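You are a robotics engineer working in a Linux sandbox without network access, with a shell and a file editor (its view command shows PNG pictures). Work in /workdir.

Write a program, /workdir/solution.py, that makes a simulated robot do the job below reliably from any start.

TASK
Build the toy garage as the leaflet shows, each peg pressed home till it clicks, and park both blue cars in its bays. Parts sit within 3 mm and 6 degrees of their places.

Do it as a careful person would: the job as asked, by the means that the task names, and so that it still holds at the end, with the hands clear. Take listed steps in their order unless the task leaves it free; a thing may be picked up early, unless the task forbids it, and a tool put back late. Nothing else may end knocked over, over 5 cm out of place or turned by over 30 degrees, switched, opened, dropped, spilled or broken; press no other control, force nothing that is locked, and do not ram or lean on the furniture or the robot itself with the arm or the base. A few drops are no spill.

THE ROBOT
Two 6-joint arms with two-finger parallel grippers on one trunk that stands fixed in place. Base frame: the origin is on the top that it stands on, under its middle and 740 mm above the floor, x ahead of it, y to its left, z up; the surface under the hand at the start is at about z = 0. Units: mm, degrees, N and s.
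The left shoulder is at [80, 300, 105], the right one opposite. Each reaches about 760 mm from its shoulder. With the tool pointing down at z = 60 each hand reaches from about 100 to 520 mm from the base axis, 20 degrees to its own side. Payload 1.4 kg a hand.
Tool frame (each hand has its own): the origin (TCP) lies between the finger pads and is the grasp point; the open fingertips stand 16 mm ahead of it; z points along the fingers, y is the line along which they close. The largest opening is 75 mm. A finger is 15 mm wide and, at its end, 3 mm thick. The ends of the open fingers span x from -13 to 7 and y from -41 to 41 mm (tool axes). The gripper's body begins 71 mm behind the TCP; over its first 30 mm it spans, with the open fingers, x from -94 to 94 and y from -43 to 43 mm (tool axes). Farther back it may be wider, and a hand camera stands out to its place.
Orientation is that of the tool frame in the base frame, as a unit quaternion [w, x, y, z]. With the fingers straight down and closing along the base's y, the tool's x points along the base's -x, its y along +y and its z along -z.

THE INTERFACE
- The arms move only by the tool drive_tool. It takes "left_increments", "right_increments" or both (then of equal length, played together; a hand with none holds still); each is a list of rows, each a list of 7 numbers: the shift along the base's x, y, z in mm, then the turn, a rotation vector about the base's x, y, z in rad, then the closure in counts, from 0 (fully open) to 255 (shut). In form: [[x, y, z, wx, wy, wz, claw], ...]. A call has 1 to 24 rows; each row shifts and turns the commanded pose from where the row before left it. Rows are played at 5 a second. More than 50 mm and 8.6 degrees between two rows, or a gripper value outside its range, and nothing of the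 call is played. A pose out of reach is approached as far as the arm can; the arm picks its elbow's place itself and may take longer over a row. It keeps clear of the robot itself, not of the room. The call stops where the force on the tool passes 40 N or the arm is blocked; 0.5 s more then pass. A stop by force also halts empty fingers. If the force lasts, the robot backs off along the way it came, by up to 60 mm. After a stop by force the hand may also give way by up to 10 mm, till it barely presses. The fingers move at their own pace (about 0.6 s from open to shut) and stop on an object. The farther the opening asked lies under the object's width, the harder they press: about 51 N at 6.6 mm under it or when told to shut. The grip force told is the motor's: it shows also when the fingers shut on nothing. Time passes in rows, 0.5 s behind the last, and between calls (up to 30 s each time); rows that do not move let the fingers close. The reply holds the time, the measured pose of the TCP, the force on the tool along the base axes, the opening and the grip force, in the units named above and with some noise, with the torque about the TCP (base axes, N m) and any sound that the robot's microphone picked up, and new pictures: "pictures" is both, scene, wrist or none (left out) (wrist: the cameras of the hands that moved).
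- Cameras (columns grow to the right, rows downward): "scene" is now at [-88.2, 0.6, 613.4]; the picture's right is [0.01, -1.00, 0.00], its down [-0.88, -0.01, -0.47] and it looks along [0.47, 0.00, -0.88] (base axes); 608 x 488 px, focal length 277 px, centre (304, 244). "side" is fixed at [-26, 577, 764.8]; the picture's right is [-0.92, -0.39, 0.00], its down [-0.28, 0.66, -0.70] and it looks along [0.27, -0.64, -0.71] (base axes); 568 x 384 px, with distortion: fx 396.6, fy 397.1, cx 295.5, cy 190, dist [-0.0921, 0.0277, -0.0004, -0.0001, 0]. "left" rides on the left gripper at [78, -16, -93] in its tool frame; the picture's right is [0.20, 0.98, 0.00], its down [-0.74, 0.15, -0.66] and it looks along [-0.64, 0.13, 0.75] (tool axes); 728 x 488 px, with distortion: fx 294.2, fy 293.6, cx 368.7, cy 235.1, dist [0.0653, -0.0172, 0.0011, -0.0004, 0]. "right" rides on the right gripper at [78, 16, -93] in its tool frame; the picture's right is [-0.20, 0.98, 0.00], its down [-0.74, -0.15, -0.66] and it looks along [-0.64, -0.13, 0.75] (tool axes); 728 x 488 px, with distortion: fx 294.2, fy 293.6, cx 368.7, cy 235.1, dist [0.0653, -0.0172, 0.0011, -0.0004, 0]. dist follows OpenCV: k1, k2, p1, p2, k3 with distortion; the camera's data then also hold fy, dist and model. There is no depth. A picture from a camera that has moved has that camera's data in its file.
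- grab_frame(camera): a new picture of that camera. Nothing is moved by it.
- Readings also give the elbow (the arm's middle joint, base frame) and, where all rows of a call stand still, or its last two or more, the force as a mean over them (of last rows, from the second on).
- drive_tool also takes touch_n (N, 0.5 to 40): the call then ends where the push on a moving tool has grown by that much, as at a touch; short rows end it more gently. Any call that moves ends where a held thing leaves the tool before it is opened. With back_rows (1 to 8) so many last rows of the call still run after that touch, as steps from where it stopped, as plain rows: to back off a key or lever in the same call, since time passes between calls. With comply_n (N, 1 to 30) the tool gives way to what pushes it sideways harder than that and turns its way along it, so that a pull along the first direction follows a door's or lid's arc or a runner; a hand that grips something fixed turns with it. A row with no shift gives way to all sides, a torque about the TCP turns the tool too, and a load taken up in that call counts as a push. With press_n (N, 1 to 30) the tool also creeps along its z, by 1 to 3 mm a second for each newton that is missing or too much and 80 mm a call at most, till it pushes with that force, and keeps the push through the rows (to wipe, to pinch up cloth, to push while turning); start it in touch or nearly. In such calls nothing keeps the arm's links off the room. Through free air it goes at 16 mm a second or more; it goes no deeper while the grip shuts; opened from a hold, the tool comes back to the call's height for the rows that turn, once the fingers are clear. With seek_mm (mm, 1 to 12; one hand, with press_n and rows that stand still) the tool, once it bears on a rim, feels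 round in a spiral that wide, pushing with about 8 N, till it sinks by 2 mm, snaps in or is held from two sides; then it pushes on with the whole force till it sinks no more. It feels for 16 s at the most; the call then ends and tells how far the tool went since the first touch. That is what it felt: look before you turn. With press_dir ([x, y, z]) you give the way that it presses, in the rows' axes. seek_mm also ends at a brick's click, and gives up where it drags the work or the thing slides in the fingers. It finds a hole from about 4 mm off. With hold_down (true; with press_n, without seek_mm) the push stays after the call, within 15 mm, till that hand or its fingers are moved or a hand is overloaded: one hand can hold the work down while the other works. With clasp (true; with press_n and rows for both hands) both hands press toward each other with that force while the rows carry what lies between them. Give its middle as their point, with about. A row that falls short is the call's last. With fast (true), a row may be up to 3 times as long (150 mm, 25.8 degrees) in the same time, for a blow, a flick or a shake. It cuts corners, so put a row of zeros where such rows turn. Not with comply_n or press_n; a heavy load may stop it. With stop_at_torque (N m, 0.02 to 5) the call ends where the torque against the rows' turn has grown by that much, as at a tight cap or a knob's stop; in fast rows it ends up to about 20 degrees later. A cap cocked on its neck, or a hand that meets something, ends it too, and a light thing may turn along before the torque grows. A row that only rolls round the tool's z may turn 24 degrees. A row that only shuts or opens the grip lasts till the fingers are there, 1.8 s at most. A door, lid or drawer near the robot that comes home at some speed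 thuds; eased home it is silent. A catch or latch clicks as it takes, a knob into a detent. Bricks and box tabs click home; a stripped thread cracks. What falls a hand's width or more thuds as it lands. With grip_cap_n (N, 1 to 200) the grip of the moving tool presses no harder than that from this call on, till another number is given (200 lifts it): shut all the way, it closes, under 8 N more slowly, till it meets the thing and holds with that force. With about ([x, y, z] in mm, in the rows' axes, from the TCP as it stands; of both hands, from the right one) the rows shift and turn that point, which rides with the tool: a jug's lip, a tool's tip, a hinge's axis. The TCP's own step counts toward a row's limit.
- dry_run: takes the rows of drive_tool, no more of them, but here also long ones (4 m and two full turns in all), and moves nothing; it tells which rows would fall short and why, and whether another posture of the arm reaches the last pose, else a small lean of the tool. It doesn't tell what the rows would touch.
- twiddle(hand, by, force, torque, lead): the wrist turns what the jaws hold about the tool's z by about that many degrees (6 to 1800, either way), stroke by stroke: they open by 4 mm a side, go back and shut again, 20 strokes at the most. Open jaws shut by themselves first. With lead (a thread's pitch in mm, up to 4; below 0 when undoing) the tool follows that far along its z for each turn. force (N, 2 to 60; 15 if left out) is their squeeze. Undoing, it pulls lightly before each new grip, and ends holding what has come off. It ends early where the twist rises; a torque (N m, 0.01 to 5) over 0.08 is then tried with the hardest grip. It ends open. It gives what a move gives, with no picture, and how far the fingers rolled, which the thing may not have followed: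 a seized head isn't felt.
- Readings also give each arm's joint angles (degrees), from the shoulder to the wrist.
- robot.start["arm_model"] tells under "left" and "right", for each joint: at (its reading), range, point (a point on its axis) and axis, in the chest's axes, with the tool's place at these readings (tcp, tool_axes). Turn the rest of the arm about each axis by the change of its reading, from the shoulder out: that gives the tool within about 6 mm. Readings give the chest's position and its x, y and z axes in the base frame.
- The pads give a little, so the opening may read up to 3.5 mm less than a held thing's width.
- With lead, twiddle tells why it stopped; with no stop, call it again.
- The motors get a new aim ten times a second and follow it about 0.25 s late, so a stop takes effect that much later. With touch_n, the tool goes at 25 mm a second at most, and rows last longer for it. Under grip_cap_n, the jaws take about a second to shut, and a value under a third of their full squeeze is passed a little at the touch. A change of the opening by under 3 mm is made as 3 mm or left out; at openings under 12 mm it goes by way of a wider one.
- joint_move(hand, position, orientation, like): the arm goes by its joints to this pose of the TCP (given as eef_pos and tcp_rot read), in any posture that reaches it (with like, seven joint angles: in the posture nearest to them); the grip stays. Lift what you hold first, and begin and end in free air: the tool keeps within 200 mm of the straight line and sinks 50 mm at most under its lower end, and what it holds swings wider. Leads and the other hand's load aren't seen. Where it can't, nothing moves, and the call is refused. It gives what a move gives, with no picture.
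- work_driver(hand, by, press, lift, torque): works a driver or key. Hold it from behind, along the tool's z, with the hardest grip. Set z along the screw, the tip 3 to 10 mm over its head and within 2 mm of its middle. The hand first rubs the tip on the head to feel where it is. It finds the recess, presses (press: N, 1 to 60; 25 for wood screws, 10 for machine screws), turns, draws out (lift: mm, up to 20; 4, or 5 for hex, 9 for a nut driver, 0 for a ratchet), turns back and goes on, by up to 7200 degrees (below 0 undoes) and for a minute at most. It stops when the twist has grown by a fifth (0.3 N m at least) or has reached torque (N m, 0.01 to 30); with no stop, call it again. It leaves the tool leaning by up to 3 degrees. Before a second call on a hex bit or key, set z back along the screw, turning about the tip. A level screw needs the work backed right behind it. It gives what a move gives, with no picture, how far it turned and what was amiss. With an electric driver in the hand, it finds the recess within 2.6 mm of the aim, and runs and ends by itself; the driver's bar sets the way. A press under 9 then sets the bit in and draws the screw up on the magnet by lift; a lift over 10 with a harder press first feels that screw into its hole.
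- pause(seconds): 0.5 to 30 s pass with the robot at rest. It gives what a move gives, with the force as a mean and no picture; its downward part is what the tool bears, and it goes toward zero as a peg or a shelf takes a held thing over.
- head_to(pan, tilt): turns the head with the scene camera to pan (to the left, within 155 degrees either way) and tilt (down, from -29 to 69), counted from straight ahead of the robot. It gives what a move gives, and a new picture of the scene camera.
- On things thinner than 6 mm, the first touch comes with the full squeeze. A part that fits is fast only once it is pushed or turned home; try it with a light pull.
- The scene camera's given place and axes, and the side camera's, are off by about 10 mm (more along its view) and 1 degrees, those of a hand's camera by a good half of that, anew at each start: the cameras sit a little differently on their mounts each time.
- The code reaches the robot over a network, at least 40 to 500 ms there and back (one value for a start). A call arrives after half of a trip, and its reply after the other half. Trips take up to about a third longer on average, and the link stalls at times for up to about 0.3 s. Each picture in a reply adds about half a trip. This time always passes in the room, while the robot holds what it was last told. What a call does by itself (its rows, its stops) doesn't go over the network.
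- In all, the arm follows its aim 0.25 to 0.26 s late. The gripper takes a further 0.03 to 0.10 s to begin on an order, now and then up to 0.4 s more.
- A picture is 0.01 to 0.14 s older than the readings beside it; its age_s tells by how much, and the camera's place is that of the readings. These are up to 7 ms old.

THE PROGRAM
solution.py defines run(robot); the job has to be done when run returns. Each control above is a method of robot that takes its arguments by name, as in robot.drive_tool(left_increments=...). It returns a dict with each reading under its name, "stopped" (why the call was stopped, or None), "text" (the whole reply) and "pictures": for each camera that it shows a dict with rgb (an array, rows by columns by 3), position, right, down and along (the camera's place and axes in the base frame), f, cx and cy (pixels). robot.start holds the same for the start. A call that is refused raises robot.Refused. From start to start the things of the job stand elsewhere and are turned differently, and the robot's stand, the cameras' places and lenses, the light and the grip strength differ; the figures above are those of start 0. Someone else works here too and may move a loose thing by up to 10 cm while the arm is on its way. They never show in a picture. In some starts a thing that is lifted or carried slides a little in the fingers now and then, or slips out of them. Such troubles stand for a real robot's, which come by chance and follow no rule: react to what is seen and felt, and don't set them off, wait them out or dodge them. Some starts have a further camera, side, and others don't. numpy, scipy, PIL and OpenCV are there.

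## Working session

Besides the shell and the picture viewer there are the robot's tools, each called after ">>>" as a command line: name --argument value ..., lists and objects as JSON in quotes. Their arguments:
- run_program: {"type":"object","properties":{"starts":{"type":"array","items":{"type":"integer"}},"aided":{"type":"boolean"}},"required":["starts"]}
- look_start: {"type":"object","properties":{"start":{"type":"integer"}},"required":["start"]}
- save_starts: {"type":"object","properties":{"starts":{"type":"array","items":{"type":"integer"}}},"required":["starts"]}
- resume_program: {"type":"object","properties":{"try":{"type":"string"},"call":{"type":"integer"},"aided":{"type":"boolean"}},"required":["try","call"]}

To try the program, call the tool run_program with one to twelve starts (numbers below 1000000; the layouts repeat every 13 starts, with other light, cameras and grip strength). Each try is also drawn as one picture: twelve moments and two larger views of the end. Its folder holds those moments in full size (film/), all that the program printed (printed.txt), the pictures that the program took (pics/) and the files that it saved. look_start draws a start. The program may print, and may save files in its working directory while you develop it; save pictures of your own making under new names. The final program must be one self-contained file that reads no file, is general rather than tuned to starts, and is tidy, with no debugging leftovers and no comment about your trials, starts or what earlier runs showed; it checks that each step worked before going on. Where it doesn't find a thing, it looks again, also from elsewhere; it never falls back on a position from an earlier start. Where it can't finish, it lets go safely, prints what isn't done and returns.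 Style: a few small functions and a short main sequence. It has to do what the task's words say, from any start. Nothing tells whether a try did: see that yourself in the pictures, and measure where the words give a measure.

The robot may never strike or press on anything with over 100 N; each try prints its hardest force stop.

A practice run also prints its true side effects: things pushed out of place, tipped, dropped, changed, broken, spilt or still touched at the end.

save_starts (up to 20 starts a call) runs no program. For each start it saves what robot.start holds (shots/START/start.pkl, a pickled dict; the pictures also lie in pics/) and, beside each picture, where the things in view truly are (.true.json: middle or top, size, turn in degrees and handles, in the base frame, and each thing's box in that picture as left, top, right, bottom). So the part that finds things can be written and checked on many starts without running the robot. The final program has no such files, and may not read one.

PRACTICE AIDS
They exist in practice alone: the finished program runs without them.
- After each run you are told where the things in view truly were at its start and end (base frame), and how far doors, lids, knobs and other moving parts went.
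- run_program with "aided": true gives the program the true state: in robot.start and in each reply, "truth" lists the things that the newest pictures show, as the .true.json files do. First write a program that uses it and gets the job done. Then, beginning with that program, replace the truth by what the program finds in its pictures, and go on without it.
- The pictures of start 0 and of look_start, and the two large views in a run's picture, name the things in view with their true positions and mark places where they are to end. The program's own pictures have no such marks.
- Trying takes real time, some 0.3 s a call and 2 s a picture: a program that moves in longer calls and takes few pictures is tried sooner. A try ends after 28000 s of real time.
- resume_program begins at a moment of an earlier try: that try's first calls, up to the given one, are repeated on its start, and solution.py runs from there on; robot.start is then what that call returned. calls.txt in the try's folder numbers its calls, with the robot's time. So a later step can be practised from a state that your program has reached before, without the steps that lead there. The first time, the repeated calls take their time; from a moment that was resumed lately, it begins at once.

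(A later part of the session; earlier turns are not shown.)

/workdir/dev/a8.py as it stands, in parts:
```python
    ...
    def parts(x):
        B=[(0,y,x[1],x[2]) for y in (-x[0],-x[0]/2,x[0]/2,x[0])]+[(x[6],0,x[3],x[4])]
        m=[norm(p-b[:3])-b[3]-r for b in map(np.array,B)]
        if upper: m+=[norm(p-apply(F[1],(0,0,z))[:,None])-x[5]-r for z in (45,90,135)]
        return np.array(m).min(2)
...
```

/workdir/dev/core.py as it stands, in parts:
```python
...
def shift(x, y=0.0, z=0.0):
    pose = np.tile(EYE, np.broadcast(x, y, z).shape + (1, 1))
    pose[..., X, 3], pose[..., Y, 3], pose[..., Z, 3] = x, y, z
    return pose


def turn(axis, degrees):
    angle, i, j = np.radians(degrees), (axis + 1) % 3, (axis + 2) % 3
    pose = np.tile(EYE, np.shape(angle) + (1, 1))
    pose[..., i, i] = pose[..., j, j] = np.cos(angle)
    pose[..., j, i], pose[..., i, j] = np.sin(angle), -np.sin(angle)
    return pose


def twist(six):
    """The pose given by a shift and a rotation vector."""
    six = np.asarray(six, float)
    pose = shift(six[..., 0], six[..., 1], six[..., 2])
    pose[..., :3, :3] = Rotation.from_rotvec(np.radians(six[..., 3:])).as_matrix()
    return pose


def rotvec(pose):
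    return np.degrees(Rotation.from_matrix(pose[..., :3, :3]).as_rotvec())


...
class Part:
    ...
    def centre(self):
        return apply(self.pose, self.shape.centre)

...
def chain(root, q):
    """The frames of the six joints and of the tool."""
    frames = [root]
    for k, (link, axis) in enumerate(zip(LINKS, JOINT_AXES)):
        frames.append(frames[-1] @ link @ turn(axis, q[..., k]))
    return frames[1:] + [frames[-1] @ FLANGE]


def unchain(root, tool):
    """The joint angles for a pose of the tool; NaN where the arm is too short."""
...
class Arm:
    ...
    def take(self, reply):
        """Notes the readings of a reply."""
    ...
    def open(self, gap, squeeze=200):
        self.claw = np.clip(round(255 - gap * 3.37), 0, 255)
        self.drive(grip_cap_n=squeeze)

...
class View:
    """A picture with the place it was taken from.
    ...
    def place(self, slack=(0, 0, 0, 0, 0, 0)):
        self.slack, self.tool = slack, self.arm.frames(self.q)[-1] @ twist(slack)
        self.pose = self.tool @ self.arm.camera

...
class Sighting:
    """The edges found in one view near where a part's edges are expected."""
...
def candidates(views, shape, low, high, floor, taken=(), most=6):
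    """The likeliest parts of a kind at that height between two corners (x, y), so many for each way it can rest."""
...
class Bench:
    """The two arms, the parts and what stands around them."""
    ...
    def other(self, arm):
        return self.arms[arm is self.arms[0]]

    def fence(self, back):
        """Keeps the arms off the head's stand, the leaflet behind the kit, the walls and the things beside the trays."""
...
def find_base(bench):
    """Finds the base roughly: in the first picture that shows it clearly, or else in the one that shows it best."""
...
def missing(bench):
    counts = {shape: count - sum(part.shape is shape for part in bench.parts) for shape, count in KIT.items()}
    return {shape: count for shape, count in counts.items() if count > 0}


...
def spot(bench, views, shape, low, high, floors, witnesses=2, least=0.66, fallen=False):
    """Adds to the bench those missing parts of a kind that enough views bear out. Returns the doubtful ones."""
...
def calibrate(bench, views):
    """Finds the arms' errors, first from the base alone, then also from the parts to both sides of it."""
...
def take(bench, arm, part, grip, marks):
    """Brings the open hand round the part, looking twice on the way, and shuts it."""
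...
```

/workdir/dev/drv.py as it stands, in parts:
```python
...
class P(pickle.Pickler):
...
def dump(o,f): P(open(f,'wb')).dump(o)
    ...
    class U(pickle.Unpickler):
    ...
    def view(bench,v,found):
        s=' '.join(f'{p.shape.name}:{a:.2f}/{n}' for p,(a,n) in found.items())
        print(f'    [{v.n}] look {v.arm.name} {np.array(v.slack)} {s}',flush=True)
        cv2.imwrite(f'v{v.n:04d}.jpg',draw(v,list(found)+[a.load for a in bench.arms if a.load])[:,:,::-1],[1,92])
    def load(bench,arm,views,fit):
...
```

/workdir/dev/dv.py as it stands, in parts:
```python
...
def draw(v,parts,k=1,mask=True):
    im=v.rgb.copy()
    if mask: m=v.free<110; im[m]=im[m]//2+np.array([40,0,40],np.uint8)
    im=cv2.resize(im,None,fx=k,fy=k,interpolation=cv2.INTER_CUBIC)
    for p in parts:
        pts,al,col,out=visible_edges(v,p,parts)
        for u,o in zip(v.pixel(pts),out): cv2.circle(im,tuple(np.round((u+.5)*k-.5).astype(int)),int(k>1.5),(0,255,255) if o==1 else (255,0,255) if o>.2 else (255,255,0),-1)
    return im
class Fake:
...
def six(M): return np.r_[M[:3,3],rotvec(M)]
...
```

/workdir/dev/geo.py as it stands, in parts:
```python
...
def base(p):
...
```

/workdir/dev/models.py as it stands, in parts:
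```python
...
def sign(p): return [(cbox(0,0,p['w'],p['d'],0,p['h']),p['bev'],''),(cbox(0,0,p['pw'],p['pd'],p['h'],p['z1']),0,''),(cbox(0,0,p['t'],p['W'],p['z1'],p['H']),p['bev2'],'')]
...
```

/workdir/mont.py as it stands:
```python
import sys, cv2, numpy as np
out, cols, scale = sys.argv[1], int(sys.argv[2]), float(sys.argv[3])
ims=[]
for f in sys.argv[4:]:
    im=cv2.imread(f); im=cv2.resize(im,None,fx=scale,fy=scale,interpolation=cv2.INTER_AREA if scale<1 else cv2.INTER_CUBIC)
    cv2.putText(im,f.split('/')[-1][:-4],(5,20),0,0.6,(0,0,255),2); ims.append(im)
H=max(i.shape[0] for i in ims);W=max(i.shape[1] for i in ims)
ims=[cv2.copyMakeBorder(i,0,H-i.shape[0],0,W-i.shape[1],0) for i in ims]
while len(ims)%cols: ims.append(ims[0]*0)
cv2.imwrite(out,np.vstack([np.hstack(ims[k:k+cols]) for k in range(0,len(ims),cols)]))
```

View /workdir/tmp/m.png

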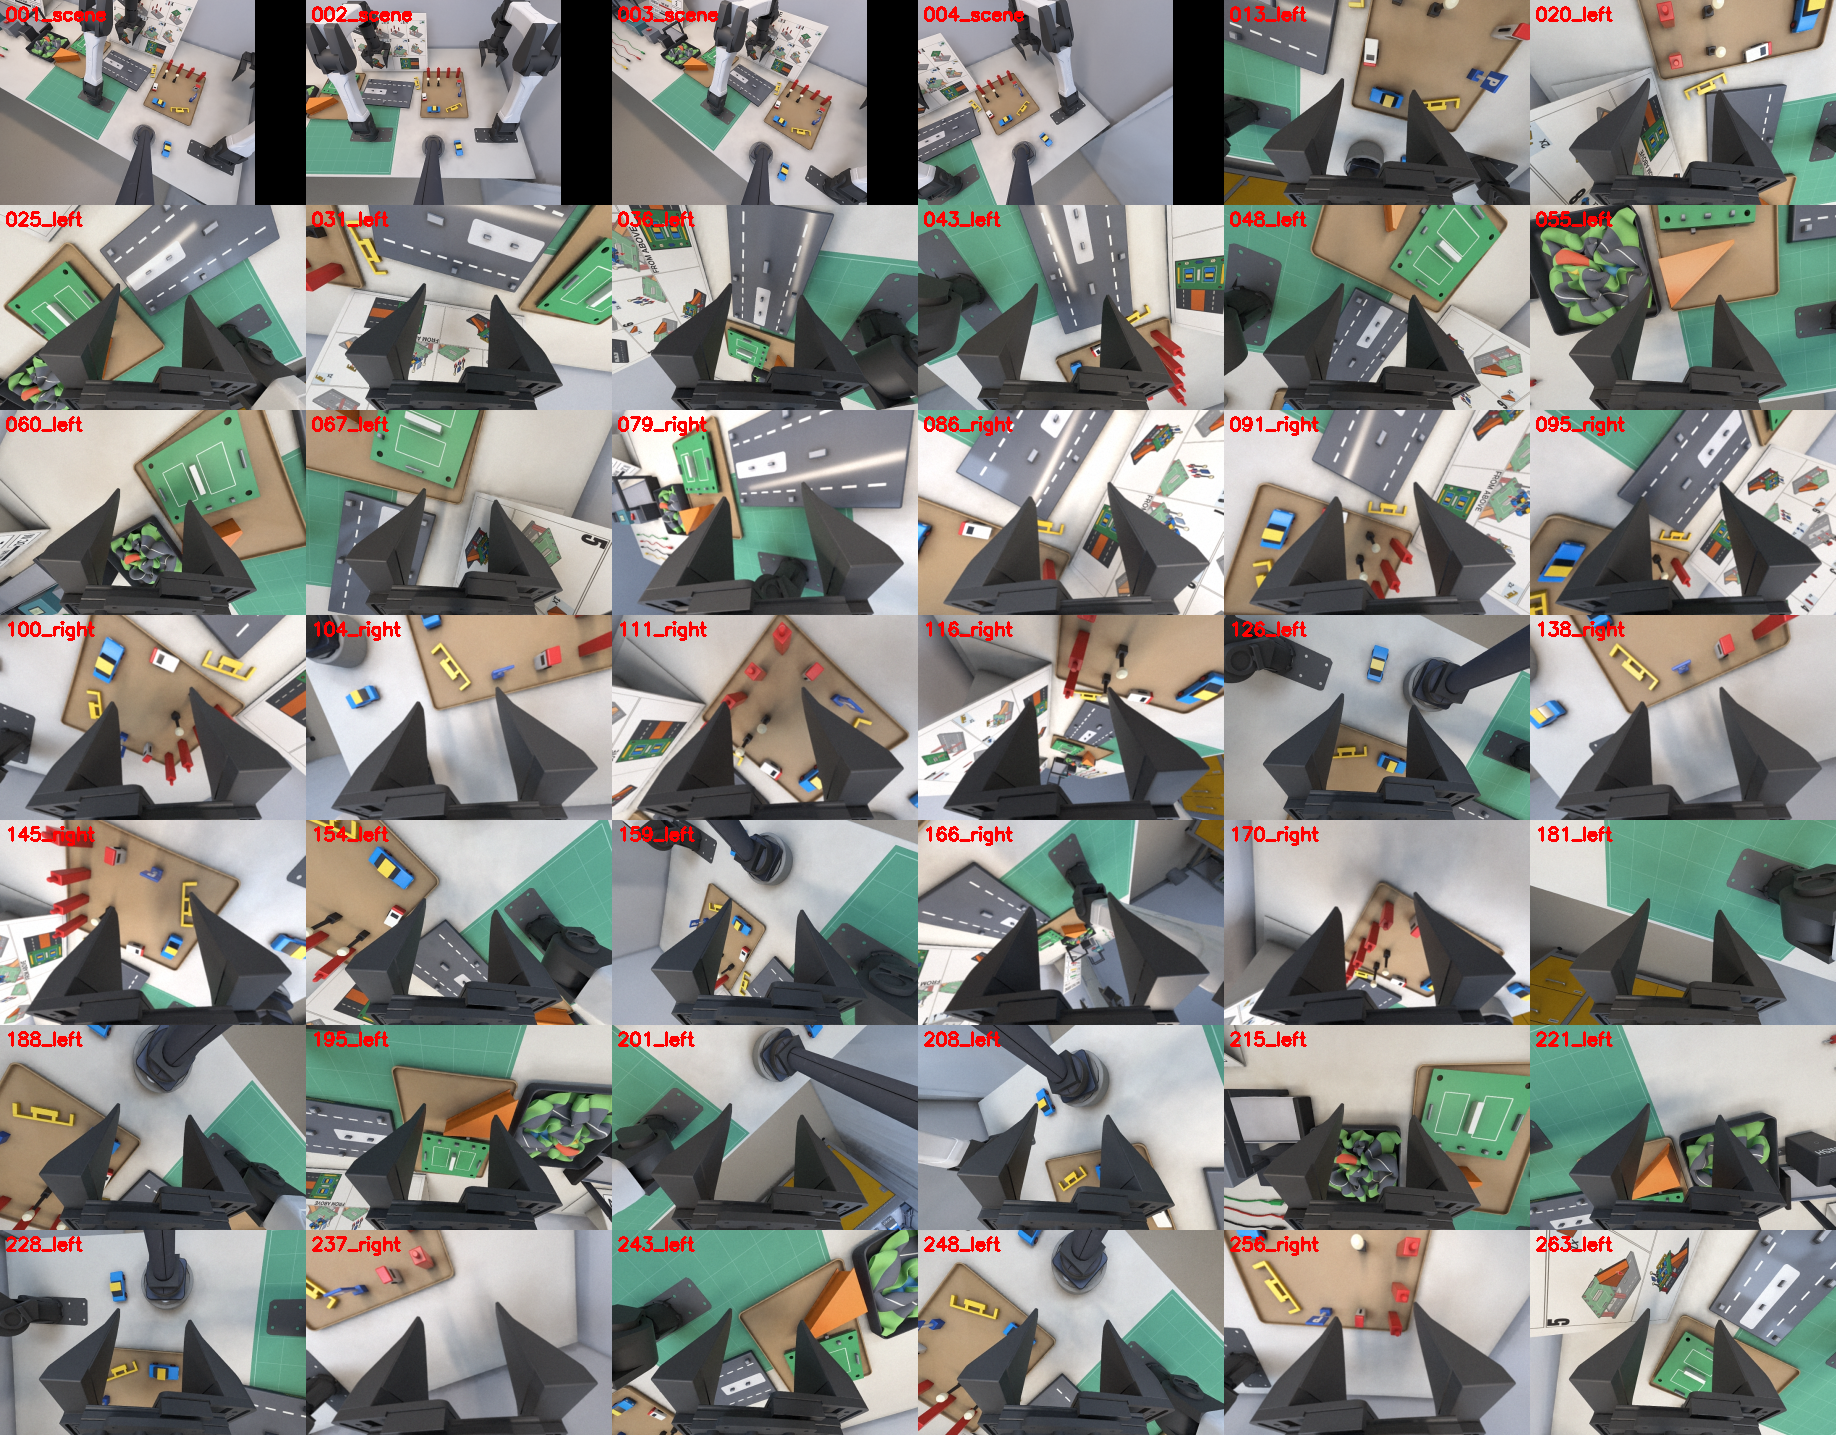

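```bash
cd /workdir; cat runs/042_start136/pics/013_left.json; echo; cat src/d_view.py
```

```text
{"position": [281.5, 31.3, 246.9], "right": [0.2934, -0.9554, 0.0339], "down": [-0.8561, -0.2467, 0.4542], "along": [-0.4256, -0.1623, -0.8902], "f": 294.2, "cx": 368.7, "cy": 235.1, "fy": 293.6, "dist": [0.0653, -0.0172, 0.0011, -0.0004, 0], "model": "radial", "age_s": 0.034}
# ---------------------------------------------------------------- pictures

# The outline of a finger as the hand's camera sees it: up its outer front edge, down its inner back edge.
FINGER = np.array([(6.7, 23.3, -50), (6.8, 17.3, -36), (6.75, 10.2, -19), (6.7, 7.6, -12.8), (6.5, 6.9, -8.4),
                   (6.5, 5.4, 0), (6.7, 2.75, 13.8), (6.2, 2.05, 15.5), (5.8, 0, 14.8), (-4.4, 0, 14.7),
                   (-16.7, 0, 1.25), (-24.8, 0.55, -7.8), (-40.9, 1.65, -25.7), (-55.3, 2.65, -41.6)])


def band(value, a, b, c, d):
    return np.clip(np.minimum((value - a) / (b - a), (d - value) / (d - c)), 0, 1)


def colour_maps(rgb):
    """How well each pixel goes with each of the kit's colours (0 to 255), whatever the light."""
    some = rgb[::4, ::4].reshape(-1, 3).astype(np.float32)
    pale = some[(some.min(1) > 0.7 * some.max(1)) & (some.max(1) > 120)]
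    white = np.percentile(pale, 70, axis=0) if len(pale) > 300 else np.full(3, 200)
    smooth = cv2.GaussianBlur(rgb, (0, 0), 0.8).astype(np.float32) / white.astype(np.float32)
    hue, strength, value = cv2.split(cv2.cvtColor(smooth, cv2.COLOR_RGB2HSV))
    hue = np.where(hue > 320, hue - 360, hue)
    lit = band(value, 0.12, 0.22, 8, 9)
    maps = [band(hue, -30, -15, 11, 18) * band(strength, 0.3, 0.5, 2, 3) * lit,
            band(hue, 11, 17, 44, 52) * band(np.maximum(strength, 1.35 * strength * value), 0.52, 0.62, 8, 9) * lit,
            band(hue, 33, 39, 62, 75) * band(strength, 0.42, 0.56, 2, 3) * lit,
            band(hue, 105, 122, 147, 158) * band(strength, 0.2, 0.35, 2, 3) * lit,
            band(hue, 185, 198, 235, 255) * band(strength, 0.28, 0.45, 2, 3) * lit,
            band(hue, 12, 20, 42, 50) * band(strength, 0.17, 0.27, 0.62, 0.72) * lit,
            band(value, 0.5, 0.78, 8, 9) * band(strength, -2, -1, 0.22, 0.33),
            band(value, 0.25, 0.38, 0.68, 0.88) * band(strength, -2, -1, 0.22, 0.32),
            band(value, -2, -1, 0.35, 0.6) * band(strength * value, -2, -1, 0.12, 0.2), 0 * hue]
    return np.stack([(255 * m).astype(np.uint8) for m in maps])


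class View:
    """A picture with the place it was taken from.

    slack: the twist by which the tool was off its reckoned pose; free: how far each pixel sees past the robot.
    """

    def __init__(self, picture, arm=None, balls=None):
        self.rgb, self.arm = picture['rgb'], arm
        self.focal = np.array([picture['f'], picture.get('fy', picture['f'])], np.float32)
        self.middle = np.array([picture['cx'], picture['cy']], np.float32)
        self.distortion = np.array(picture.get('dist', np.zeros(5)), np.float32)
        self.colours = colour_maps(self.rgb)
        self.free = np.pad(np.full(np.subtract(self.rgb.shape[:2], 10), 2000, np.uint16), 5)
        if arm:
            self.q, self.gap, self.balls = arm.lagging, arm.gap, balls
            self.place()
            self.mask_robot()
        else:
            self.pose = shift(*picture['position'])
            self.pose[:3, :3] = np.c_[picture['right'], picture['down'], picture['along']]

    def place(self, slack=(0, 0, 0, 0, 0, 0)):
        self.slack, self.tool = slack, self.arm.frames(self.q)[-1] @ twist(slack)
        self.pose = self.tool @ self.arm.camera

    def pixel(self, points):
        """Where points given in the camera's axes show."""
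        depth = np.maximum(points[..., Z], 1)
        x, y = points[..., X] / depth, points[..., Y] / depth
        k1, k2, p1, p2, _ = self.distortion
        r = np.minimum(x * x + y * y, 3)
        gain = 1 + r * (k1 + r * k2) + 2 * (p1 * y + p2 * x)
        return np.stack([x * gain + p2 * r, y * gain + p1 * r], -1) * self.focal + self.middle

    def index(self, points):
        """Row and column for points in the camera's axes; what is out of view lands on the border."""
        pixels = self.pixel(points) + 0.5
        return (np.clip(pixels[..., 1], 0, self.free.shape[0] - 1).astype(np.int32),
                np.clip(pixels[..., 0], 0, self.free.shape[1] - 1).astype(np.int32))

    def shows(self, points):
        points = apply(inv(self.pose), points)
        return self.free[self.index(points)] > abs(points[..., Z])

    def covers(self, points):
        """Whether points on the table are shown from steeply enough to tell what is there."""
        return self.shows(points) & (norm(points - self.pose[:3, 3]) < 1.75 * self.pose[Z, 3])

    def blank(self, points, value=0):
        """Marks the convex outline of points on the hand in the map of the free area."""
        pixels = self.pixel(apply(inv(self.arm.camera), points))
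        outline = cv2.convexHull(np.clip(pixels, -3000, 3000).round().astype(np.int32))
        cv2.fillConvexPoly(self.free, outline, value)
        cv2.polylines(self.free, [outline], True, value, 5)

    def mask_robot(self):
        camera, middles = self.arm.camera, apply(inv(self.pose), self.balls[:, :3])
        self.free[:] = 2000
        for k in np.argsort(-middles[:, Z]):
            if middles[k, Z] > max(self.balls[k, 3] + 10, 0.5 * norm(middles[k])):
                radius = (self.balls[k, 3] + 2.5) * self.focal[0] * norm(middles[k]) / middles[k, Z] ** 2
                cv2.circle(self.free, np.int32(self.pixel(middles[k])), int(radius), int(middles[k, Z]), -1)
        root = np.array([(6.7, 3, -70), (6.7, 25, -70), (-65, 3, -55)])
        for side in (self.arm.side, -self.arm.side):
            for points in (FINGER[3:12], np.r_[FINGER[:4], FINGER[11:], [(6.7, 0.5, -8)], root]):
                self.blank((points + [0, self.gap / 2, 0]) * [1, side, 1], 1)
            rows, columns = np.nonzero(self.free == 1)
            rays = (np.c_[columns, rows] - self.middle) / self.focal
            rays = np.c_[rays / (1 + self.distortion[0] * norm(rays)[:, None] ** 2), np.ones(len(rays))] @ camera[:3, :3].T
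            to_front = (camera[X, 3] - 8) / np.maximum(-rays[:, X], 0.2)
            to_pad = (self.gap / 2 + 1.5 - side * camera[Y, 3]) / np.maximum(side * rays[:, Y], 0.01)
            pad_shows = side * camera[Y, 3] < self.gap / 2 - 3
            self.free[rows, columns] = np.clip(np.maximum(to_front, to_pad * pad_shows), 2, 160)
        self.blank(block(100, 190, -75, -58, -42))
        cv2.rectangle(self.free, (0, 0), np.subtract(self.free.shape[::-1], 1), 0, 9)

    def sees(self, part):
        """The part's pose in the camera's axes."""
        return inv(self.arm.camera) @ part.place if self.arm and part.carrier is self.arm else inv(self.pose) @ part.pose

    def profiles(self, image, pixels, normals, steps):
        spots = (pixels[:, None] + normals[:, None] * steps[:, None]).astype(np.float32)
        return cv2.remap(image, spots[..., 0], spots[..., 1], cv2.INTER_LINEAR).astype(np.float32)

    def edges(self, pixels, normals, colours, reach):
        """How far along its normal the edge lies for each sample, and how clear it is (0 to 1)."""
        steps, sideways = np.arange(-reach - 1.5, reach + 1.6, 0.5), normals @ [[0, -1], [1, 0]]
        shades = sum(self.profiles(self.rgb, pixels + k * sideways, normals, steps) for k in (-1, 0, 1)) / 3
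        slope = norm(shades[:, 3:] - shades[:, :-3])
        fading = np.zeros_like(slope)
        for colour in np.unique(colours):
            own = self.profiles(self.colours[colour], pixels[colours == colour], normals[colours == colour], steps)
            fading[colours == colour] = (own[:, :-3] - own[:, 3:]) / 255
        steps, before, here, after = steps[1:-4] + 0.75, slope[:, :-2], slope[:, 1:-1], slope[:, 2:]
        merit = np.sqrt(here) * np.clip(1 + 4 * fading[:, 1:-1], 0, 2) * np.exp(-(steps / reach) ** 2)
        merit *= (here > before) & (here >= after) & (here > 7)
        best = np.arange(len(pixels)), merit.argmax(1)
        fine = 0.25 * (before - after)[best] / np.minimum((before - 2 * here + after)[best], -1e-3)
        return steps[best[1]] + np.clip(fine, -0.5, 0.5), np.minimum(1, here[best] / 45) * (merit[best] > 0)


def visible_edges(view, part, others=()):
    """The part's edge samples that the view shows: points and directions in the camera's axes, pointing so
    that the part lies on their left; their colours; and how far to trust them (1 on a plain outline)."""
    shape, pose = part.shape, view.sees(part)
    eye = inv(pose)[:3, 3]
    sight = unit(eye - shape.points)
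    facing1, facing2 = (shape.face1 * sight).sum(1), (shape.face2 * sight).sum(1)
    fold, outline = (shape.face1 * shape.face2).sum(1), facing1 * facing2 < 0
    across = unit(np.cross(shape.along, sight))
    flip = np.sign((across * shape.outward).sum(1))[:, None]
    bulge = np.where(outline[:, None], across * flip, shape.outward)
    points = apply(pose, shape.points + shape.bevel[:, None] * (bulge - (shape.face1 + shape.face2) / (1 + fold[:, None])))
    crease = (np.minimum(facing1, facing2) > 0.15) & (fold < 0.8) & ~shape.painted
    k = np.flatnonzero((outline | crease) & ~shape.seam & (view.free[view.index(points)] > abs(points[:, Z])))
    k = k[~shape.solids.hides(shape.points[k], eye)]
    for other in others:
        local = inv(view.sees(other))
        ray = unit(apply(pose, shape.centre))
        near = norm(np.cross(apply(view.sees(other), other.shape.centre), ray)) < other.shape.radius + shape.radius
        if other is not part and near and len(k):
            k = k[~other.shape.solids.hides(apply(local, points[k]), local[:3, 3])]
    grazing = (np.maximum(facing1, facing2) < 0.22) & (fold < 0.8)
    trust = np.where(outline, np.where(grazing, 0.1, 1), 0.4)
    return points[k], (shape.along * flip)[k] @ pose[:3, :3].T, np.where(outline, shape.colour, GREY)[k], trust[k]


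class Sighting:
    """The edges found in one view near where a part's edges are expected."""

    def __init__(self, view, part, others, reach):
        self.view, self.part, self.count, self.closeness = view, part, 0, np.zeros(2)
        points, along, colours, trust = visible_edges(view, part, others)
        if len(points) >= 8:
            pixels = view.pixel(points)
            self.normals = unit(view.pixel(points + 0.1 * along) - pixels) @ [[0, 1], [-1, 0]]
            offsets, clear = view.edges(pixels, self.normals, colours, reach)
            self.points, self.found = apply(inv(view.sees(part)), points), pixels + self.normals * offsets[:, None]
            self.weights = clear * trust * min(1, 60 / len(points)) / 0.3 ** 2
            stakes = np.where(colours == GREY, 0.5, 1) * norm(np.cross(along, unit(points)))
            self.closeness = np.array([stakes @ ((clear > 0) / (1 + (offsets / 1.5) ** 2)), stakes.sum()])
            self.count, self.hits = (trust == 1).sum(), ((trust == 1) & (clear > 0) & (abs(offsets) < 1)).sum()

    def equations(self, tolerance):
        """Misses in pixels, their weights, and their change with a motion of the part about the world's origin."""
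        view = self.view
        points = apply(view.sees(self.part), self.points)
        misses = ((view.pixel(points) - self.found) * self.normals).sum(1)
        slopes = np.stack([((view.pixel(points + 0.01 * e) - self.found) * self.normals).sum(1) - misses
                           for e in np.eye(3)], 1) / 0.01 @ view.pose[:3, :3].T
        weights = self.weights / (1 + (misses / tolerance) ** 2) ** 1.5
        return misses, weights, np.c_[slopes, np.cross(apply(view.pose, points), slopes)]


SLACK = np.array([0.6, 0.6, 0.6, 0.15, 0.15, 0.15])
FIXED = np.full(6, 0.05)
ARM_ERRORS = np.array([12, 12, 12, 1, 1, 0.01, 1.5, 1.5, 2, 4, 3, 4, 0.2, 0.2, 0.3, 0.15, 0.15, 0.15])


def adjust(views, doubts, others=(), reaches=(4, 2.5, 2), arms=(), slack=SLACK):
    """Fits parts, the views' slack and the errors of the given arms to the edges in the views.

    doubts gives each part's spread as a twist about its middle, in its carrier's axes.
    Returns for each part the share of its outline that was found, and the number of samples looked for.
    """
    blocks = {**{view: slack for view in views}, **doubts, **{arm: ARM_ERRORS for arm in arms}}
    ends = np.cumsum([len(spread) for spread in blocks.values()])
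    slot = {thing: np.arange(end - len(blocks[thing]), end) for thing, end in zip(blocks, ends)}
    prior = np.concatenate(list(blocks.values())).astype(float) ** -2
    state = np.concatenate([v.slack for v in views] + [np.zeros(6 * len(doubts))] + [arm.errors for arm in arms])
    before = {part: part.place for part in doubts}
    pivot = {part: shift(*apply(before[part], part.shape.centre)) for part in doubts}

    def motions(view, part):
        links = {}
        for moved in (thing for thing in (part, part.carrier) if thing in doubts):
            frame = view.tool if moved.carrier is view.arm else moved.pose @ inv(moved.place)
            links[moved] = adjoint(frame @ pivot[moved] @ shift(*state[slot[moved]][:3]))
        if part.carrier is not view.arm:
            links[view] = -adjoint(view.tool)
            if view.arm in arms:
                joints = [adjoint(f)[:, 3 + axis] for f, axis in zip(view.arm.frames(view.q), JOINT_AXES)]
                links[view.arm] = np.c_[-adjoint(view.arm.foot), -np.array(joints).T, links[view]]
        return np.concatenate([slot[thing] for thing in links]), np.hstack(list(links.values()))

    for reach in reaches:
        sightings = [s for s in (Sighting(v, p, others, reach) for v in views for p in doubts) if s.count]
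        for tolerance in (reach / 2, reach / 3, max(reach / 5, 0.5)):
            matrix, pull = np.diag(prior), prior * state
            for sighting in sightings:
                misses, weights, slopes = sighting.equations(tolerance)
                k, links = motions(sighting.view, sighting.part)
                matrix[np.ix_(k, k)] += links.T @ (slopes.T * weights @ slopes) @ links
                pull[k] += links.T @ (slopes.T * weights @ misses)
            state = state - np.linalg.solve(matrix, pull)
            for arm in arms:
                arm.errors = state[slot[arm]]
            for view in views:
                view.place(state[slot[view]])
            for part in doubts:
                part.place = pivot[part] @ twist(state[slot[part]]) @ inv(pivot[part]) @ before[part]
    tally = {part: np.sum([(s.hits, s.count) for s in sightings if s.part is part] + [(0, 0)], 0) for part in doubts}
    return {part: (hits / max(count, 1), count) for part, (hits, count) in tally.items()}


def find_camera(arm, views):
    """Finds how the camera sits on its mount, from the outline of the open fingers."""
    along = np.concatenate([k + (np.arange(n) + 0.5) / n for k, n in enumerate([8, 8, 3, 3, 4, 5, 3, 3, 2, 4, 4, 6, 5])])
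    sides = np.repeat(BOTH, len(along))[:, None]
    points, ahead = ((np.tile(np.stack([np.interp(t, range(len(FINGER)), c) for c in FINGER.T], 1), (2, 1))
                      + [0, views[0].gap / 2, 0]) * np.c_[sides ** 2, sides, sides ** 2] for t in (along, along + 0.01))
    lens, nominal, spread = views[0], arm.mount, np.array([8, 8, 8, 0.5, 0.5, 0.5])

    def project(six, what=points):
        return lens.pixel(apply(inv(nominal @ twist(six)), what))

    normals = unit(project(np.zeros(6), ahead) - project(np.zeros(6))) @ [[0, 1], [-1, 0]] * sides
    tries = np.mgrid[-14:15:2, -14:15:2, -24:25:3, :1, :1, :1].reshape(6, -1).T
    shade = np.clip(np.mean([view.rgb.max(2) for view in views], 0), 70, 130).astype(np.float32)
    spots = project(tries).astype(np.float32)
    outside, inside = (cv2.remap(shade, spots + np.float32(k * normals), None, cv2.INTER_LINEAR) for k in (4, -4))
    six = tries[(outside - inside).mean(1).argmax()].astype(float)
    for reach in (8, 6, 4, 3, 2, 2):
        pixels = project(six)
        offsets, clear = np.hstack([view.edges(pixels, normals, np.full(len(pixels), DARK), reach) for view in views])
        slopes = np.tile(np.stack([((project(six + 0.01 * e) - pixels) * normals).sum(1) / 0.01 for e in np.eye(6)], 1),
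                         (len(views), 1))
        change = np.zeros(6)
        for tolerance in (reach / 2, reach / 3, reach / 5):
            weighted = slopes.T * clear / (1 + ((slopes @ change - offsets) / tolerance) ** 2) ** 1.5
            change = np.linalg.solve(weighted @ slopes + np.diag(spread ** -2.0), weighted @ offsets - six / spread ** 2)
        six += change
    if ((abs(offsets) < 1) & (clear > 0)).mean() < 0.5:
        raise Trouble(f'the {arm.name} camera does not show its fingers')
    arm.mount = nominal @ twist(six)
    for view in views:
        view.place()
        view.mask_robot()
```

```bash
cd /workdir/dev; cat > una.py <<'E'
# rebuilds the survey of an unaided run from its pictures
from drv import *
import json
REF=pickle.load(open('/workdir/runs/043_start136/log.pkl','rb'))
def cam(p):
    M=shift(*p['position']); R=np.c_[p['right'],p['down'],p['along']]; U,_,V=np.linalg.svd(R); M[:3,:3]=U@V; return M
def mounts():
    b=Bench(Fake(REF[0][2])); out={}
    for n,a,r in REF[1:]:
        for arm in b.arms:
            if n=='drive_tool' and arm.name in r['pictures']:
                arm.take(r); out.setdefault(arm.name,[]).append(inv(chain(arm.foot,arm.q)[-1])@cam(r['pictures'][arm.name]))
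    return {k:v[0]@twist(np.mean([six(inv(v[0])@m) for m in v],0)) for k,v in out.items()}
MOUNT=mounts()
def pictures(d):
    fs=sorted((f for f in glob.glob(f'/workdir/runs/{d}/pics/*.png') if not os.path.basename(f).startswith('000_')),key=lambda f:int(os.path.basename(f).split('_')[0]))
    for f in fs:
        p=json.load(open(f[:-4]+'.json')); p['rgb']=np.ascontiguousarray(cv2.imread(f)[:,:,::-1]); n,c=os.path.basename(f)[:-4].split('_'); yield int(n),c,p
def wrist_view(bench,n,c,p):
    arm=bench.arms[c=='right']; o=bench.other(arm); arm.q=arm.lagging=unchain(arm.foot,cam(p)@inv(MOUNT[c])); o.lagging=o.parked; arm.gap=o.gap=75
    v=bench.view(arm,p); v.n=n; return v
def begin(d,last):
    pics=pictures(d); bench=Bench(Fake(REF[0][2])); far=[]; rest=[]
    for n,c,p in pics:
        if c in('scene','side'): far.append(View(p))
        else: rest.append((n,c,p)); break
    core.distant_views=lambda r:far
    bench.base=find_base(bench); bench.parts,bench.middle=[bench.base],bench.base.centre[1]; bench.fence(440)
    for n,c,p in pics:
        rest.append((n,c,p))
        if n>=last: break
    return bench,[wrist_view(bench,*r) for r in rest],pics
E
cat > b9.py <<'E'
from una import *
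bench,views,pics=begin('042_start136',116)
print(six(bench.base.pose))
calibrate(bench,views); print(six(bench.base.pose),[a.errors.round(1) for a in bench.arms])
dump((bench,[(v.n,v.slack) for v in views]),'/workdir/tmp/b9.pkl')
low, high = np.array([-60, bench.middle - 520]), np.array([520, bench.middle + 480])
for shape in missing(bench):
    d=spot(bench, views, shape, low, high, [14 if shape is DECK else 2])
    for p in d: print('doubtful',p.shape.name,p.centre.round(),np.round(p.quality,2))
for p in bench.parts[1:]: print(p.shape.name,p.centre.round(),np.round(p.quality,2))
for s,p in candidates(views,SIGN,low,high,2,[q for q in bench.parts if q.shape is not SIGN],5): print(round(s,2),p.centre.round(),rotvec(p.pose).round())
E
python b9.py
```

```text
[312.96 265.76   0.     0.    -0.   -96.24]
[293.57 265.04  -0.     0.     0.   -95.07] [array([13.2,  3.1, -5.1, -0.3, -0.8, -0. , -0.5,  0.5, -0.1,  3.7,  0.8,  0.2, -0.1,  0.1, -0.1,  0. , -0. , -0. ]), array([ 0.8, -3.6,  3.8, -0.7, -1.3,  0. ,  0.1,  1.5, -0.1,  0.4,  0.1,  1.5, -0.1,  0.2, -0.1,  0.1,  0. , -0.1])]
doubtful car [  -4. -115.   16.] [3.6  0.48 0.82 1.   0.53]
deck [350. 550.  25.] [3.27 0.8  0.8  4.   0.84]
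ramp [194. 589.  29.] [3.57 0.77 0.93 4.   0.93]
pillar [ 415. -144.   42.] [3.53 0.79 0.91 3.   0.91]
pillar [414. -84.  43.] [3.36 0.65 0.96 2.   0.87]
pillar [413. -23.  43.] [3.35 0.65 1.   3.   0.85]
pillar [414.  35.  43.] [3.17 0.67 0.95 4.   0.77]
car [186.  -0.  15.] [4.11 0.51 0.86 4.   0.61]
sign [ 277. -143.   37.] [2.93 0.64 0.99 3.   0.64]
railing [364. 103.   3.] [3.   0.65 0.96 4.   0.7 ]
railing [ 198. -108.   10.] [2.67 0.53 0.89 3.   0.63]
pump [ 348. -143.   27.] [3.27 0.56 0.94 3.   0.88]
pump [263.  53.  13.] [2.61 0.72 0.87 4.   0.51]
lamp [347. -25.  38.] [3.12 0.75 0.96 4.   0.71]
lamp [347.  34.  36.] [2.88 0.66 0.96 4.   0.63]
0.64 [ 277. -142.   37.] [ 0.  0. 92.]
0.61 [ 277. -143.   36.] [ 0.  0. 95.]
0.58 [  -7. -116.    8.] [-12.  95.  11.]
0.58 [  -8. -116.    8.] [-12.  95.  11.]
0.51 [  -8. -114.    8.] [-7. 95.  7.]
0.47 [  -7. -124.   14.] [-58. -72.  83.]
0.45 [  -7. -111.    7.] [ 126.   14. -115.]
0.45 [  -2. -117.   13.] [ 133.    1. -121.]
0.44 [  -5. -123.   12.] [-65.  62. -71.]
0.43 [   4. -123.   15.] [-58. -72.  82.]
0.41 [  -4. -116.   16.] [-50. -82.  93.]
0.4 [ 277. -144.   35.] [ 0.  0. 82.]
0.37 [  -3. -113.   16.] [-73.  47. -53.]
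0.35 [ 276. -142.   36.] [  0.   0. 121.]
0.25 [232. 741.  34.] [  0.   0. 170.]
```

```bash
cd /workdir; python mont.py tmp/m.png 6 0.42 $(ls runs/042_start136/pics/*.png | sort -t/ -k4 -n | grep -v 000_ | sed -n 41,58p); cd dev; cat > b10.py <<'E'
from una import *
for n,c,p in pictures('042_start136'):
    if 100<n<380:
        M=cam(p)@turn(X,20); z=M[:3,2]; print(n,c,M[:3,3].round(),(M[:3,3]+z*(15-M[2,3])/z[2]).round())
E
python b10.py
```

```text
104 right [ 237. -157.  263.] [ 218. -105.   15.]
111 right [ 382. -100.  261.] [419. -95.  15.]
116 right [ 417. -140.  224.] [428.  34.  15.]
126 left [  47. -112.  283.] [  -4. -134.   15.]
138 right [ 277. -157.  258.] [ 283. -133.   15.]
145 right [ 254. -192.  250.] [ 288. -137.   15.]
154 left [ 89.  54. 253.] [107.  63.  15.]
159 left [-23. 153. 295.] [ 22. -29.  15.]
166 right [ 80.  15. 251.] [ 64. 300.  15.]
170 right [ 469. -249.  246.] [ 471. -191.   15.]
181 left [ 52. 476. 261.] [-10. 504.  15.]
188 left [ 49. -23. 270.] [ 16. -17.  15.]
195 left [ 66. 560. 232.] [137. 570.  15.]
201 left [ 65.  96. 320.] [-65.  19.  15.]
208 left [ 71.  77. 255.] [-27. -46.  15.]
215 left [387. 691. 276.] [418. 740.  15.]
221 left [ 14. 715. 264.] [ 20. 737.  15.]
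228 left [ 60.  14. 290.] [-16. -53.  15.]
237 right [ 442. -180.  278.] [ 459. -188.   15.]
243 left [ 77. 531. 261.] [108. 535.  15.]
248 left [ 61.  32. 291.] [ 22. -14.  15.]
256 right [366. -34. 263.] [377. -68.  15.]
263 left [441. 363. 269.] [465. 378.  15.]
267 left [402. 348. 283.] [510. 383.  15.]
276 left [326.  -3. 131.] [ 342. -156.   15.]
280 left [329. -23. 103.] [ 343. -153.   15.]
301 left [327. -33. 116.] [ 340. -180.   15.]
307 left [305. 222. 135.] [311. 356.  15.]
311 left [308. 226. 114.] [312. 347.  15.]
339 right [268. -78. 150.] [263.  44.  15.]
343 right [269. -55. 119.] [265.  27.  15.]
357 right [269. -51. 137.] [263.  42.  15.]
362 right [251.  41. 145.] [-110.   11.   15.]
368 left [244. 166. 273.] [ 784. -617.   15.]
372 left [255. 131. 267.] [ 786. -662.   15.]
```

View /workdir/tmp/m.png

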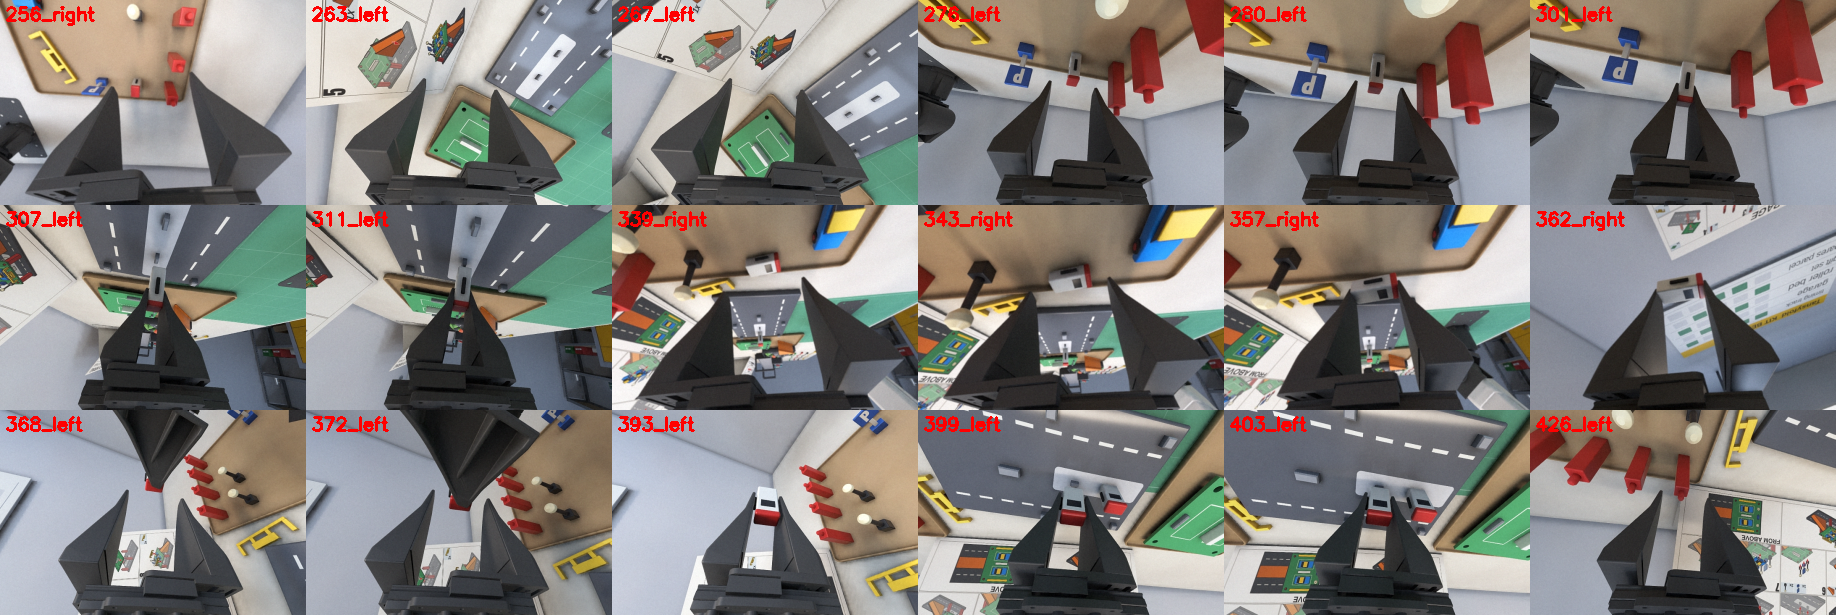

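```bash
cd /workdir/dev; cat > b11.py <<'E'
from una import *
core.dbg=lambda *a:None
for seed in map(int,sys.argv[1:]):
    bench,views,pics=begin('042_start136',116); rng=np.random.default_rng(seed); prev={a:a.parked for a in bench.arms}
    for v in views:
        s=np.sign(v.q-prev[v.arm]) if seed==0 else rng.choice([-1,1],6)
        prev[v.arm]=v.q; v.q=v.q-s*BACKLASH; v.place()
    calibrate(bench,views); print(seed,six(bench.base.pose),[a.errors[:12].round(1) for a in bench.arms])
    low, high = np.array([-60, bench.middle - 520]), np.array([520, bench.middle + 480])
    for shape in missing(bench):
        d=spot(bench, views, shape, low, high, [14 if shape is DECK else 2])
        for p in d: print('  doubtful',p.shape.name,p.centre.round(),np.round(p.quality,2))
    for p in bench.parts[1:]:
        if p.shape in (SIGN,CAR): print('  ',p.shape.name,p.centre.round(),rotvec(p.pose).round(),np.round(p.quality,2))
    print('  ',{s.name:n for s,n in missing(bench).items()},flush=True)
E
export OMP_NUM_THREADS=1; (python b11.py 0 1 2 3 > ../tmp/o1.txt &  python b11.py 4 5 6 7 > ../tmp/o2.txt; wait); cat ../tmp/o1.txt ../tmp/o2.txt
```

```text
0 [296.37 265.99  -0.     0.     0.   -95.26] [array([ 12.1,   0.8, -12.5,  -0.7,   0. ,  -0. ,  -0.2,   0.5,  -2.8,   5.5,   1. ,   0.8]), array([ 1.5, -2.6,  6.1, -0.6, -1.2,  0. ,  0. ,  1.8, -0. ,  0.1,  0. ,  1.6])]
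  doubtful car [  -3. -114.   16.] [3.61 0.51 0.79 1.   0.53]
   car [187.   1.  15.] [ -1.  -0. -90.] [3.76 0.45 0.76 3.   0.59]
   sign [ 279. -142.   36.] [ 0.  0. 90.] [2.15 0.45 0.78 2.   0.46]
   {'car': 1}
1 [295.91 265.7   -0.     0.     0.   -95.22] [array([12.5,  1.5, -9.7, -0.6, -0.1, -0. , -0.3,  0.3, -2. ,  5. ,  0.9,  0.5]), array([ 2. , -1.8,  4.6, -0.7, -1.2, -0. , -0.1,  1.4,  0. ,  0.4,  0.1,  1.6])]
  doubtful car [  -2. -113.   15.] [3.62 0.5  0.82 1.   0.53]
   car [187.   1.  15.] [ -1.  -0. -90.] [3.76 0.46 0.75 3.   0.59]
   sign [ 278. -142.   37.] [-0.  0. 90.] [2.15 0.48 0.75 2.   0.46]
   {'car': 1}
2 [295.55 265.64  -0.     0.     0.   -95.07] [array([13.9,  3.9, -5.1, -0.4, -0.5, -0. , -0.6,  0. , -0.1,  3.6,  0.9, -0.1]), array([ 3.3, -3.7,  6.2, -0.7, -1.1,  0. ,  0.2,  1.5,  0.2, -0. ,  0.1,  1.6])]
  doubtful car [  -1. -114.   17.] [3.6  0.5  0.8  1.   0.53]
   car [187.  -0.  15.] [ -1.  -0. -90.] [4.07 0.46 0.87 4.   0.61]
   sign [ 279. -143.   37.] [-0.  0. 90.] [2.77 0.49 0.99 3.   0.65]
   {'car': 1}
3 [295.76 265.68  -0.     0.     0.   -95.42] [array([ 11.4,   1.4, -11.7,  -0.7,   0.5,  -0. ,  -0.4,  -0.2,  -2.4,   5.3,   1. ,   0.6]), array([-0.5, -2.1,  4.5, -0.6, -1.2, -0. , -0.1,  1.7, -0.2,  0.3, -0. ,  1.6])]
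  doubtful car [  -4. -112.   16.] [3.64 0.51 0.82 1.   0.53]
   car [185.   2.  16.] [ -1.  -0. -90.] [3.67 0.4  0.71 3.   0.59]
   sign [ 277. -143.   36.] [-0.  1. 90.] [2.2  0.49 0.79 2.   0.46]
   {'car': 1}
4 [295.81 264.95  -0.     0.     0.   -95.45] [array([ 11. ,   1.3, -12.2,  -0.8,   0.5,  -0. ,  -0.7,  -0.1,  -2.6,   5.4,   1.1,   0.3]), array([-0.6, -1.6,  2.6, -0.7, -1.1, -0. , -0.3,  1.3, -0.3,  0.7,  0.1,  1.5])]
  doubtful car [  -4. -112.   15.] [3.61 0.49 0.81 1.   0.53]
   car [186.   0.  15.] [ -1.   0. -90.] [3.66 0.39 0.71 3.   0.58]
   sign [ 276. -143.   37.] [-0.  1. 90.] [2.21 0.5  0.79 2.   0.46]
   {'car': 1, 'pump': 1}
5 [298.03 266.22  -0.     0.     0.   -95.45] [array([11.1,  0.7, -9. , -0.5,  0.2, -0. , -0. ,  0.6, -2.3,  4.7,  0.7,  1.1]), array([ 0.9, -1.3,  6.8, -0.5, -1.4, -0. , -0.3,  1.9,  0.3, -0.2,  0. ,  1.5])]
  doubtful car [  -1. -112.   16.] [3.62 0.51 0.81 1.   0.53]
   car [189.   2.  15.] [ -1.   0. -90.] [3.41 0.32 0.67 3.   0.57]
   sign [ 279. -143.   36.] [-1.  0. 90.] [2.05 0.47 0.72 2.   0.43]
   {'car': 1, 'pump': 1}
6 [293.8  264.46  -0.     0.     0.   -95.3 ] [array([12.8,  2.4, -8.5, -0.6, -0.4, -0. , -0.6, -0.1, -0.9,  4.4,  0.9,  0.1]), array([-0.5, -2.4, -0.5, -0.6, -1.3, -0. , -0.1,  1.2, -0.4,  0.9,  0.1,  1.5])]
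  doubtful car [  -4. -113.   14.] [3.57 0.46 0.81 1.   0.53]
   car [185.  -1.  14.] [ -1.  -0. -90.] [3.99 0.42 0.82 4.   0.61]
   sign [ 276. -143.   34.] [-0. -0. 90.] [2.15 0.49 0.73 2.   0.47]
   {'car': 1}
7 [296.46 265.61  -0.     0.     0.   -95.27] [array([ 12.3,   0.3, -14.7,  -0.7,  -0. ,  -0. ,  -0.1,   0.5,  -3.3,   6. ,   1. ,   0.8]), array([ 1.8, -2.1,  4.2, -0.7, -1.2, -0. , -0.1,  1.5, -0.1,  0.4,  0.1,  1.5])]
  doubtful car [  -3. -113.   15.] [3.61 0.49 0.81 1.   0.53]
   car [187.   1.  15.] [ -1.  -0. -90.] [3.73 0.46 0.73 3.   0.59]
   sign [ 279. -142.   37.] [-0.  0. 90.] [2.16 0.49 0.75 2.   0.46]
   {'car': 1}
```

```bash
cd /workdir/dev; cat > b12.py <<'E'
from una import *
core.dbg=lambda *a:None
def shares(bench,views):
    out=[]
    for v in views:
        S=[Sighting(v,p,bench.parts,2) for p in bench.parts]; h,c=sum(s.hits for s in S if s.count),sum(s.count for s in S)
        out.append(f'{v.n}{v.arm.name[0]}:{100*h/max(c,1):.0f}/{c}')
    return ' '.join(out)
if __name__=='__main__':
  for seed in map(int,sys.argv[1:]):
    bench,views,pics=begin('042_start136',116); rng=np.random.default_rng(seed); prev={a:a.parked for a in bench.arms}
    for v in views:
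        s=np.sign(v.q-prev[v.arm]) if seed==0 else rng.choice([-1,1],6)
        prev[v.arm]=v.q; v.q=v.q-s*BACKLASH; v.place()
    ref=core.refine
    def refine2(b,vs,r):
        print('before',[(p.shape.name,p.centre.round()) for p in b.parts]); print(shares(b,vs)); ref(b,vs,r); print(shares(b,vs)); print(np.array([v.slack for v in vs]).round(1)[:10])
        for v in vs[:2]: cv2.imwrite(f'/workdir/tmp/c{seed}_{v.n}.png',draw(v,b.parts)[:,:,::-1])
    core.refine=refine2
    calibrate(bench,views); core.refine=ref
E
export OMP_NUM_THREADS=1; (python b12.py 0 > ../tmp/o1.txt &  python b12.py 2 > ../tmp/o2.txt; wait); cat ../tmp/o1.txt ../tmp/o2.txt; cd ..; python mont.py tmp/m.png 2 1 tmp/c0_13.png tmp/c0_20.png tmp/c2_13.png tmp/c2_20.png
```

```text
before [('base', array([296., 267.,  12.])), ('deck', array([355., 552.,  26.])), ('pillar', array([ 416., -144.,   43.])), ('pillar', array([416., -85.,  43.])), ('pillar', array([415., -22.,  42.])), ('pillar', array([416.,  35.,  43.])), ('car', array([187.,   2.,  15.])), ('car', array([  -2., -114.,   18.])), ('railing', array([366., 103.,   3.])), ('railing', array([ 200., -106.,   11.]))]
13l:39/381 20l:45/460 25l:93/494 31l:71/669 36l:84/469 43l:47/559 48l:52/431 55l:19/98 60l:20/283 67l:57/255 79r:85/586 86r:71/345 91r:71/551 95r:79/657 100r:63/588 104r:49/306 111r:37/195 116r:53/989
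13l:60/387 20l:94/444 25l:91/495 31l:95/658 36l:92/470 43l:52/546 48l:83/429 55l:37/98 60l:45/286 67l:83/256 79r:90/586 86r:93/340 91r:91/541 95r:89/646 100r:92/602 104r:84/289 111r:89/189 116r:82/1021
[[ 0.5 -0.3 -0.8  0.4  0.  -0.2]
 [ 0.4  0.1 -0.4 -0.2 -0.4 -0.2]
 [ 0.9 -1.   1.3  0.2  0.4 -0.1]
 [ 0.1  0.2 -0.6  0.   0.1 -0. ]
 [-0.9  0.3  1.7 -0.   0.2  0.1]
 [-1.9 -0.8 -0.7 -0.3 -0.5  0.4]
 [-0.2  1.1  0.9 -0.   0.1 -0. ]
 [-0.8 -0.9 -2.6 -0.2  0.1 -0.2]
 [-0.1  2.1  1.3  0.2 -0.3  0.1]
 [ 0.6  1.2 -1.3 -0.   0.1 -0. ]]
before [('base', array([295., 267.,  12.])), ('deck', array([353., 551.,  27.])), ('pillar', array([416., -83.,  43.])), ('pillar', array([ 419., -147.,   37.])), ('pillar', array([415., -20.,  40.])), ('pillar', array([418.,  33.,  41.])), ('car', array([  -1., -114.,   16.])), ('car', array([187.,   1.,  13.])), ('railing', array([365., 103.,   3.])), ('railing', array([ 200., -107.,   10.]))]
13l:38/392 20l:38/448 25l:86/494 31l:80/677 36l:86/471 43l:43/559 48l:64/436 55l:34/107 60l:38/288 67l:31/251 79r:88/586 86r:65/357 91r:40/549 95r:85/654 100r:43/581 104r:42/299 111r:48/210 116r:31/989
13l:55/389 20l:95/444 25l:91/494 31l:95/658 36l:95/469 43l:57/526 48l:77/433 55l:73/112 60l:82/295 67l:81/258 79r:90/586 86r:93/340 91r:91/542 95r:89/643 100r:92/601 104r:84/289 111r:89/189 116r:83/1022
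[[-0.4 -0.3  1.2 -0.3  0.1 -0.2]
 [ 1.6 -1.   0.7 -0.2 -0.2  0.4]
 [ 0.6  0.5 -0.1  0.2  0.   0. ]
 [-1.1  0.1 -0.4  0.2  0.3 -0.1]
 [-0.7  0.2  0.2 -0.  -0.1 -0.2]
 [ 0.4 -2.2 -0.1 -0.6 -0.1  0.4]
 [-1.4  0.5 -0.7  0.2 -0.1  0.2]
 [-1.   0.5 -0.2  0.1 -0.1 -0.3]
 [ 0.  -0.  -0.3 -0.   0.  -0.1]
 [ 1.6  0.8 -0.   0.3  0.1 -0.1]]
```

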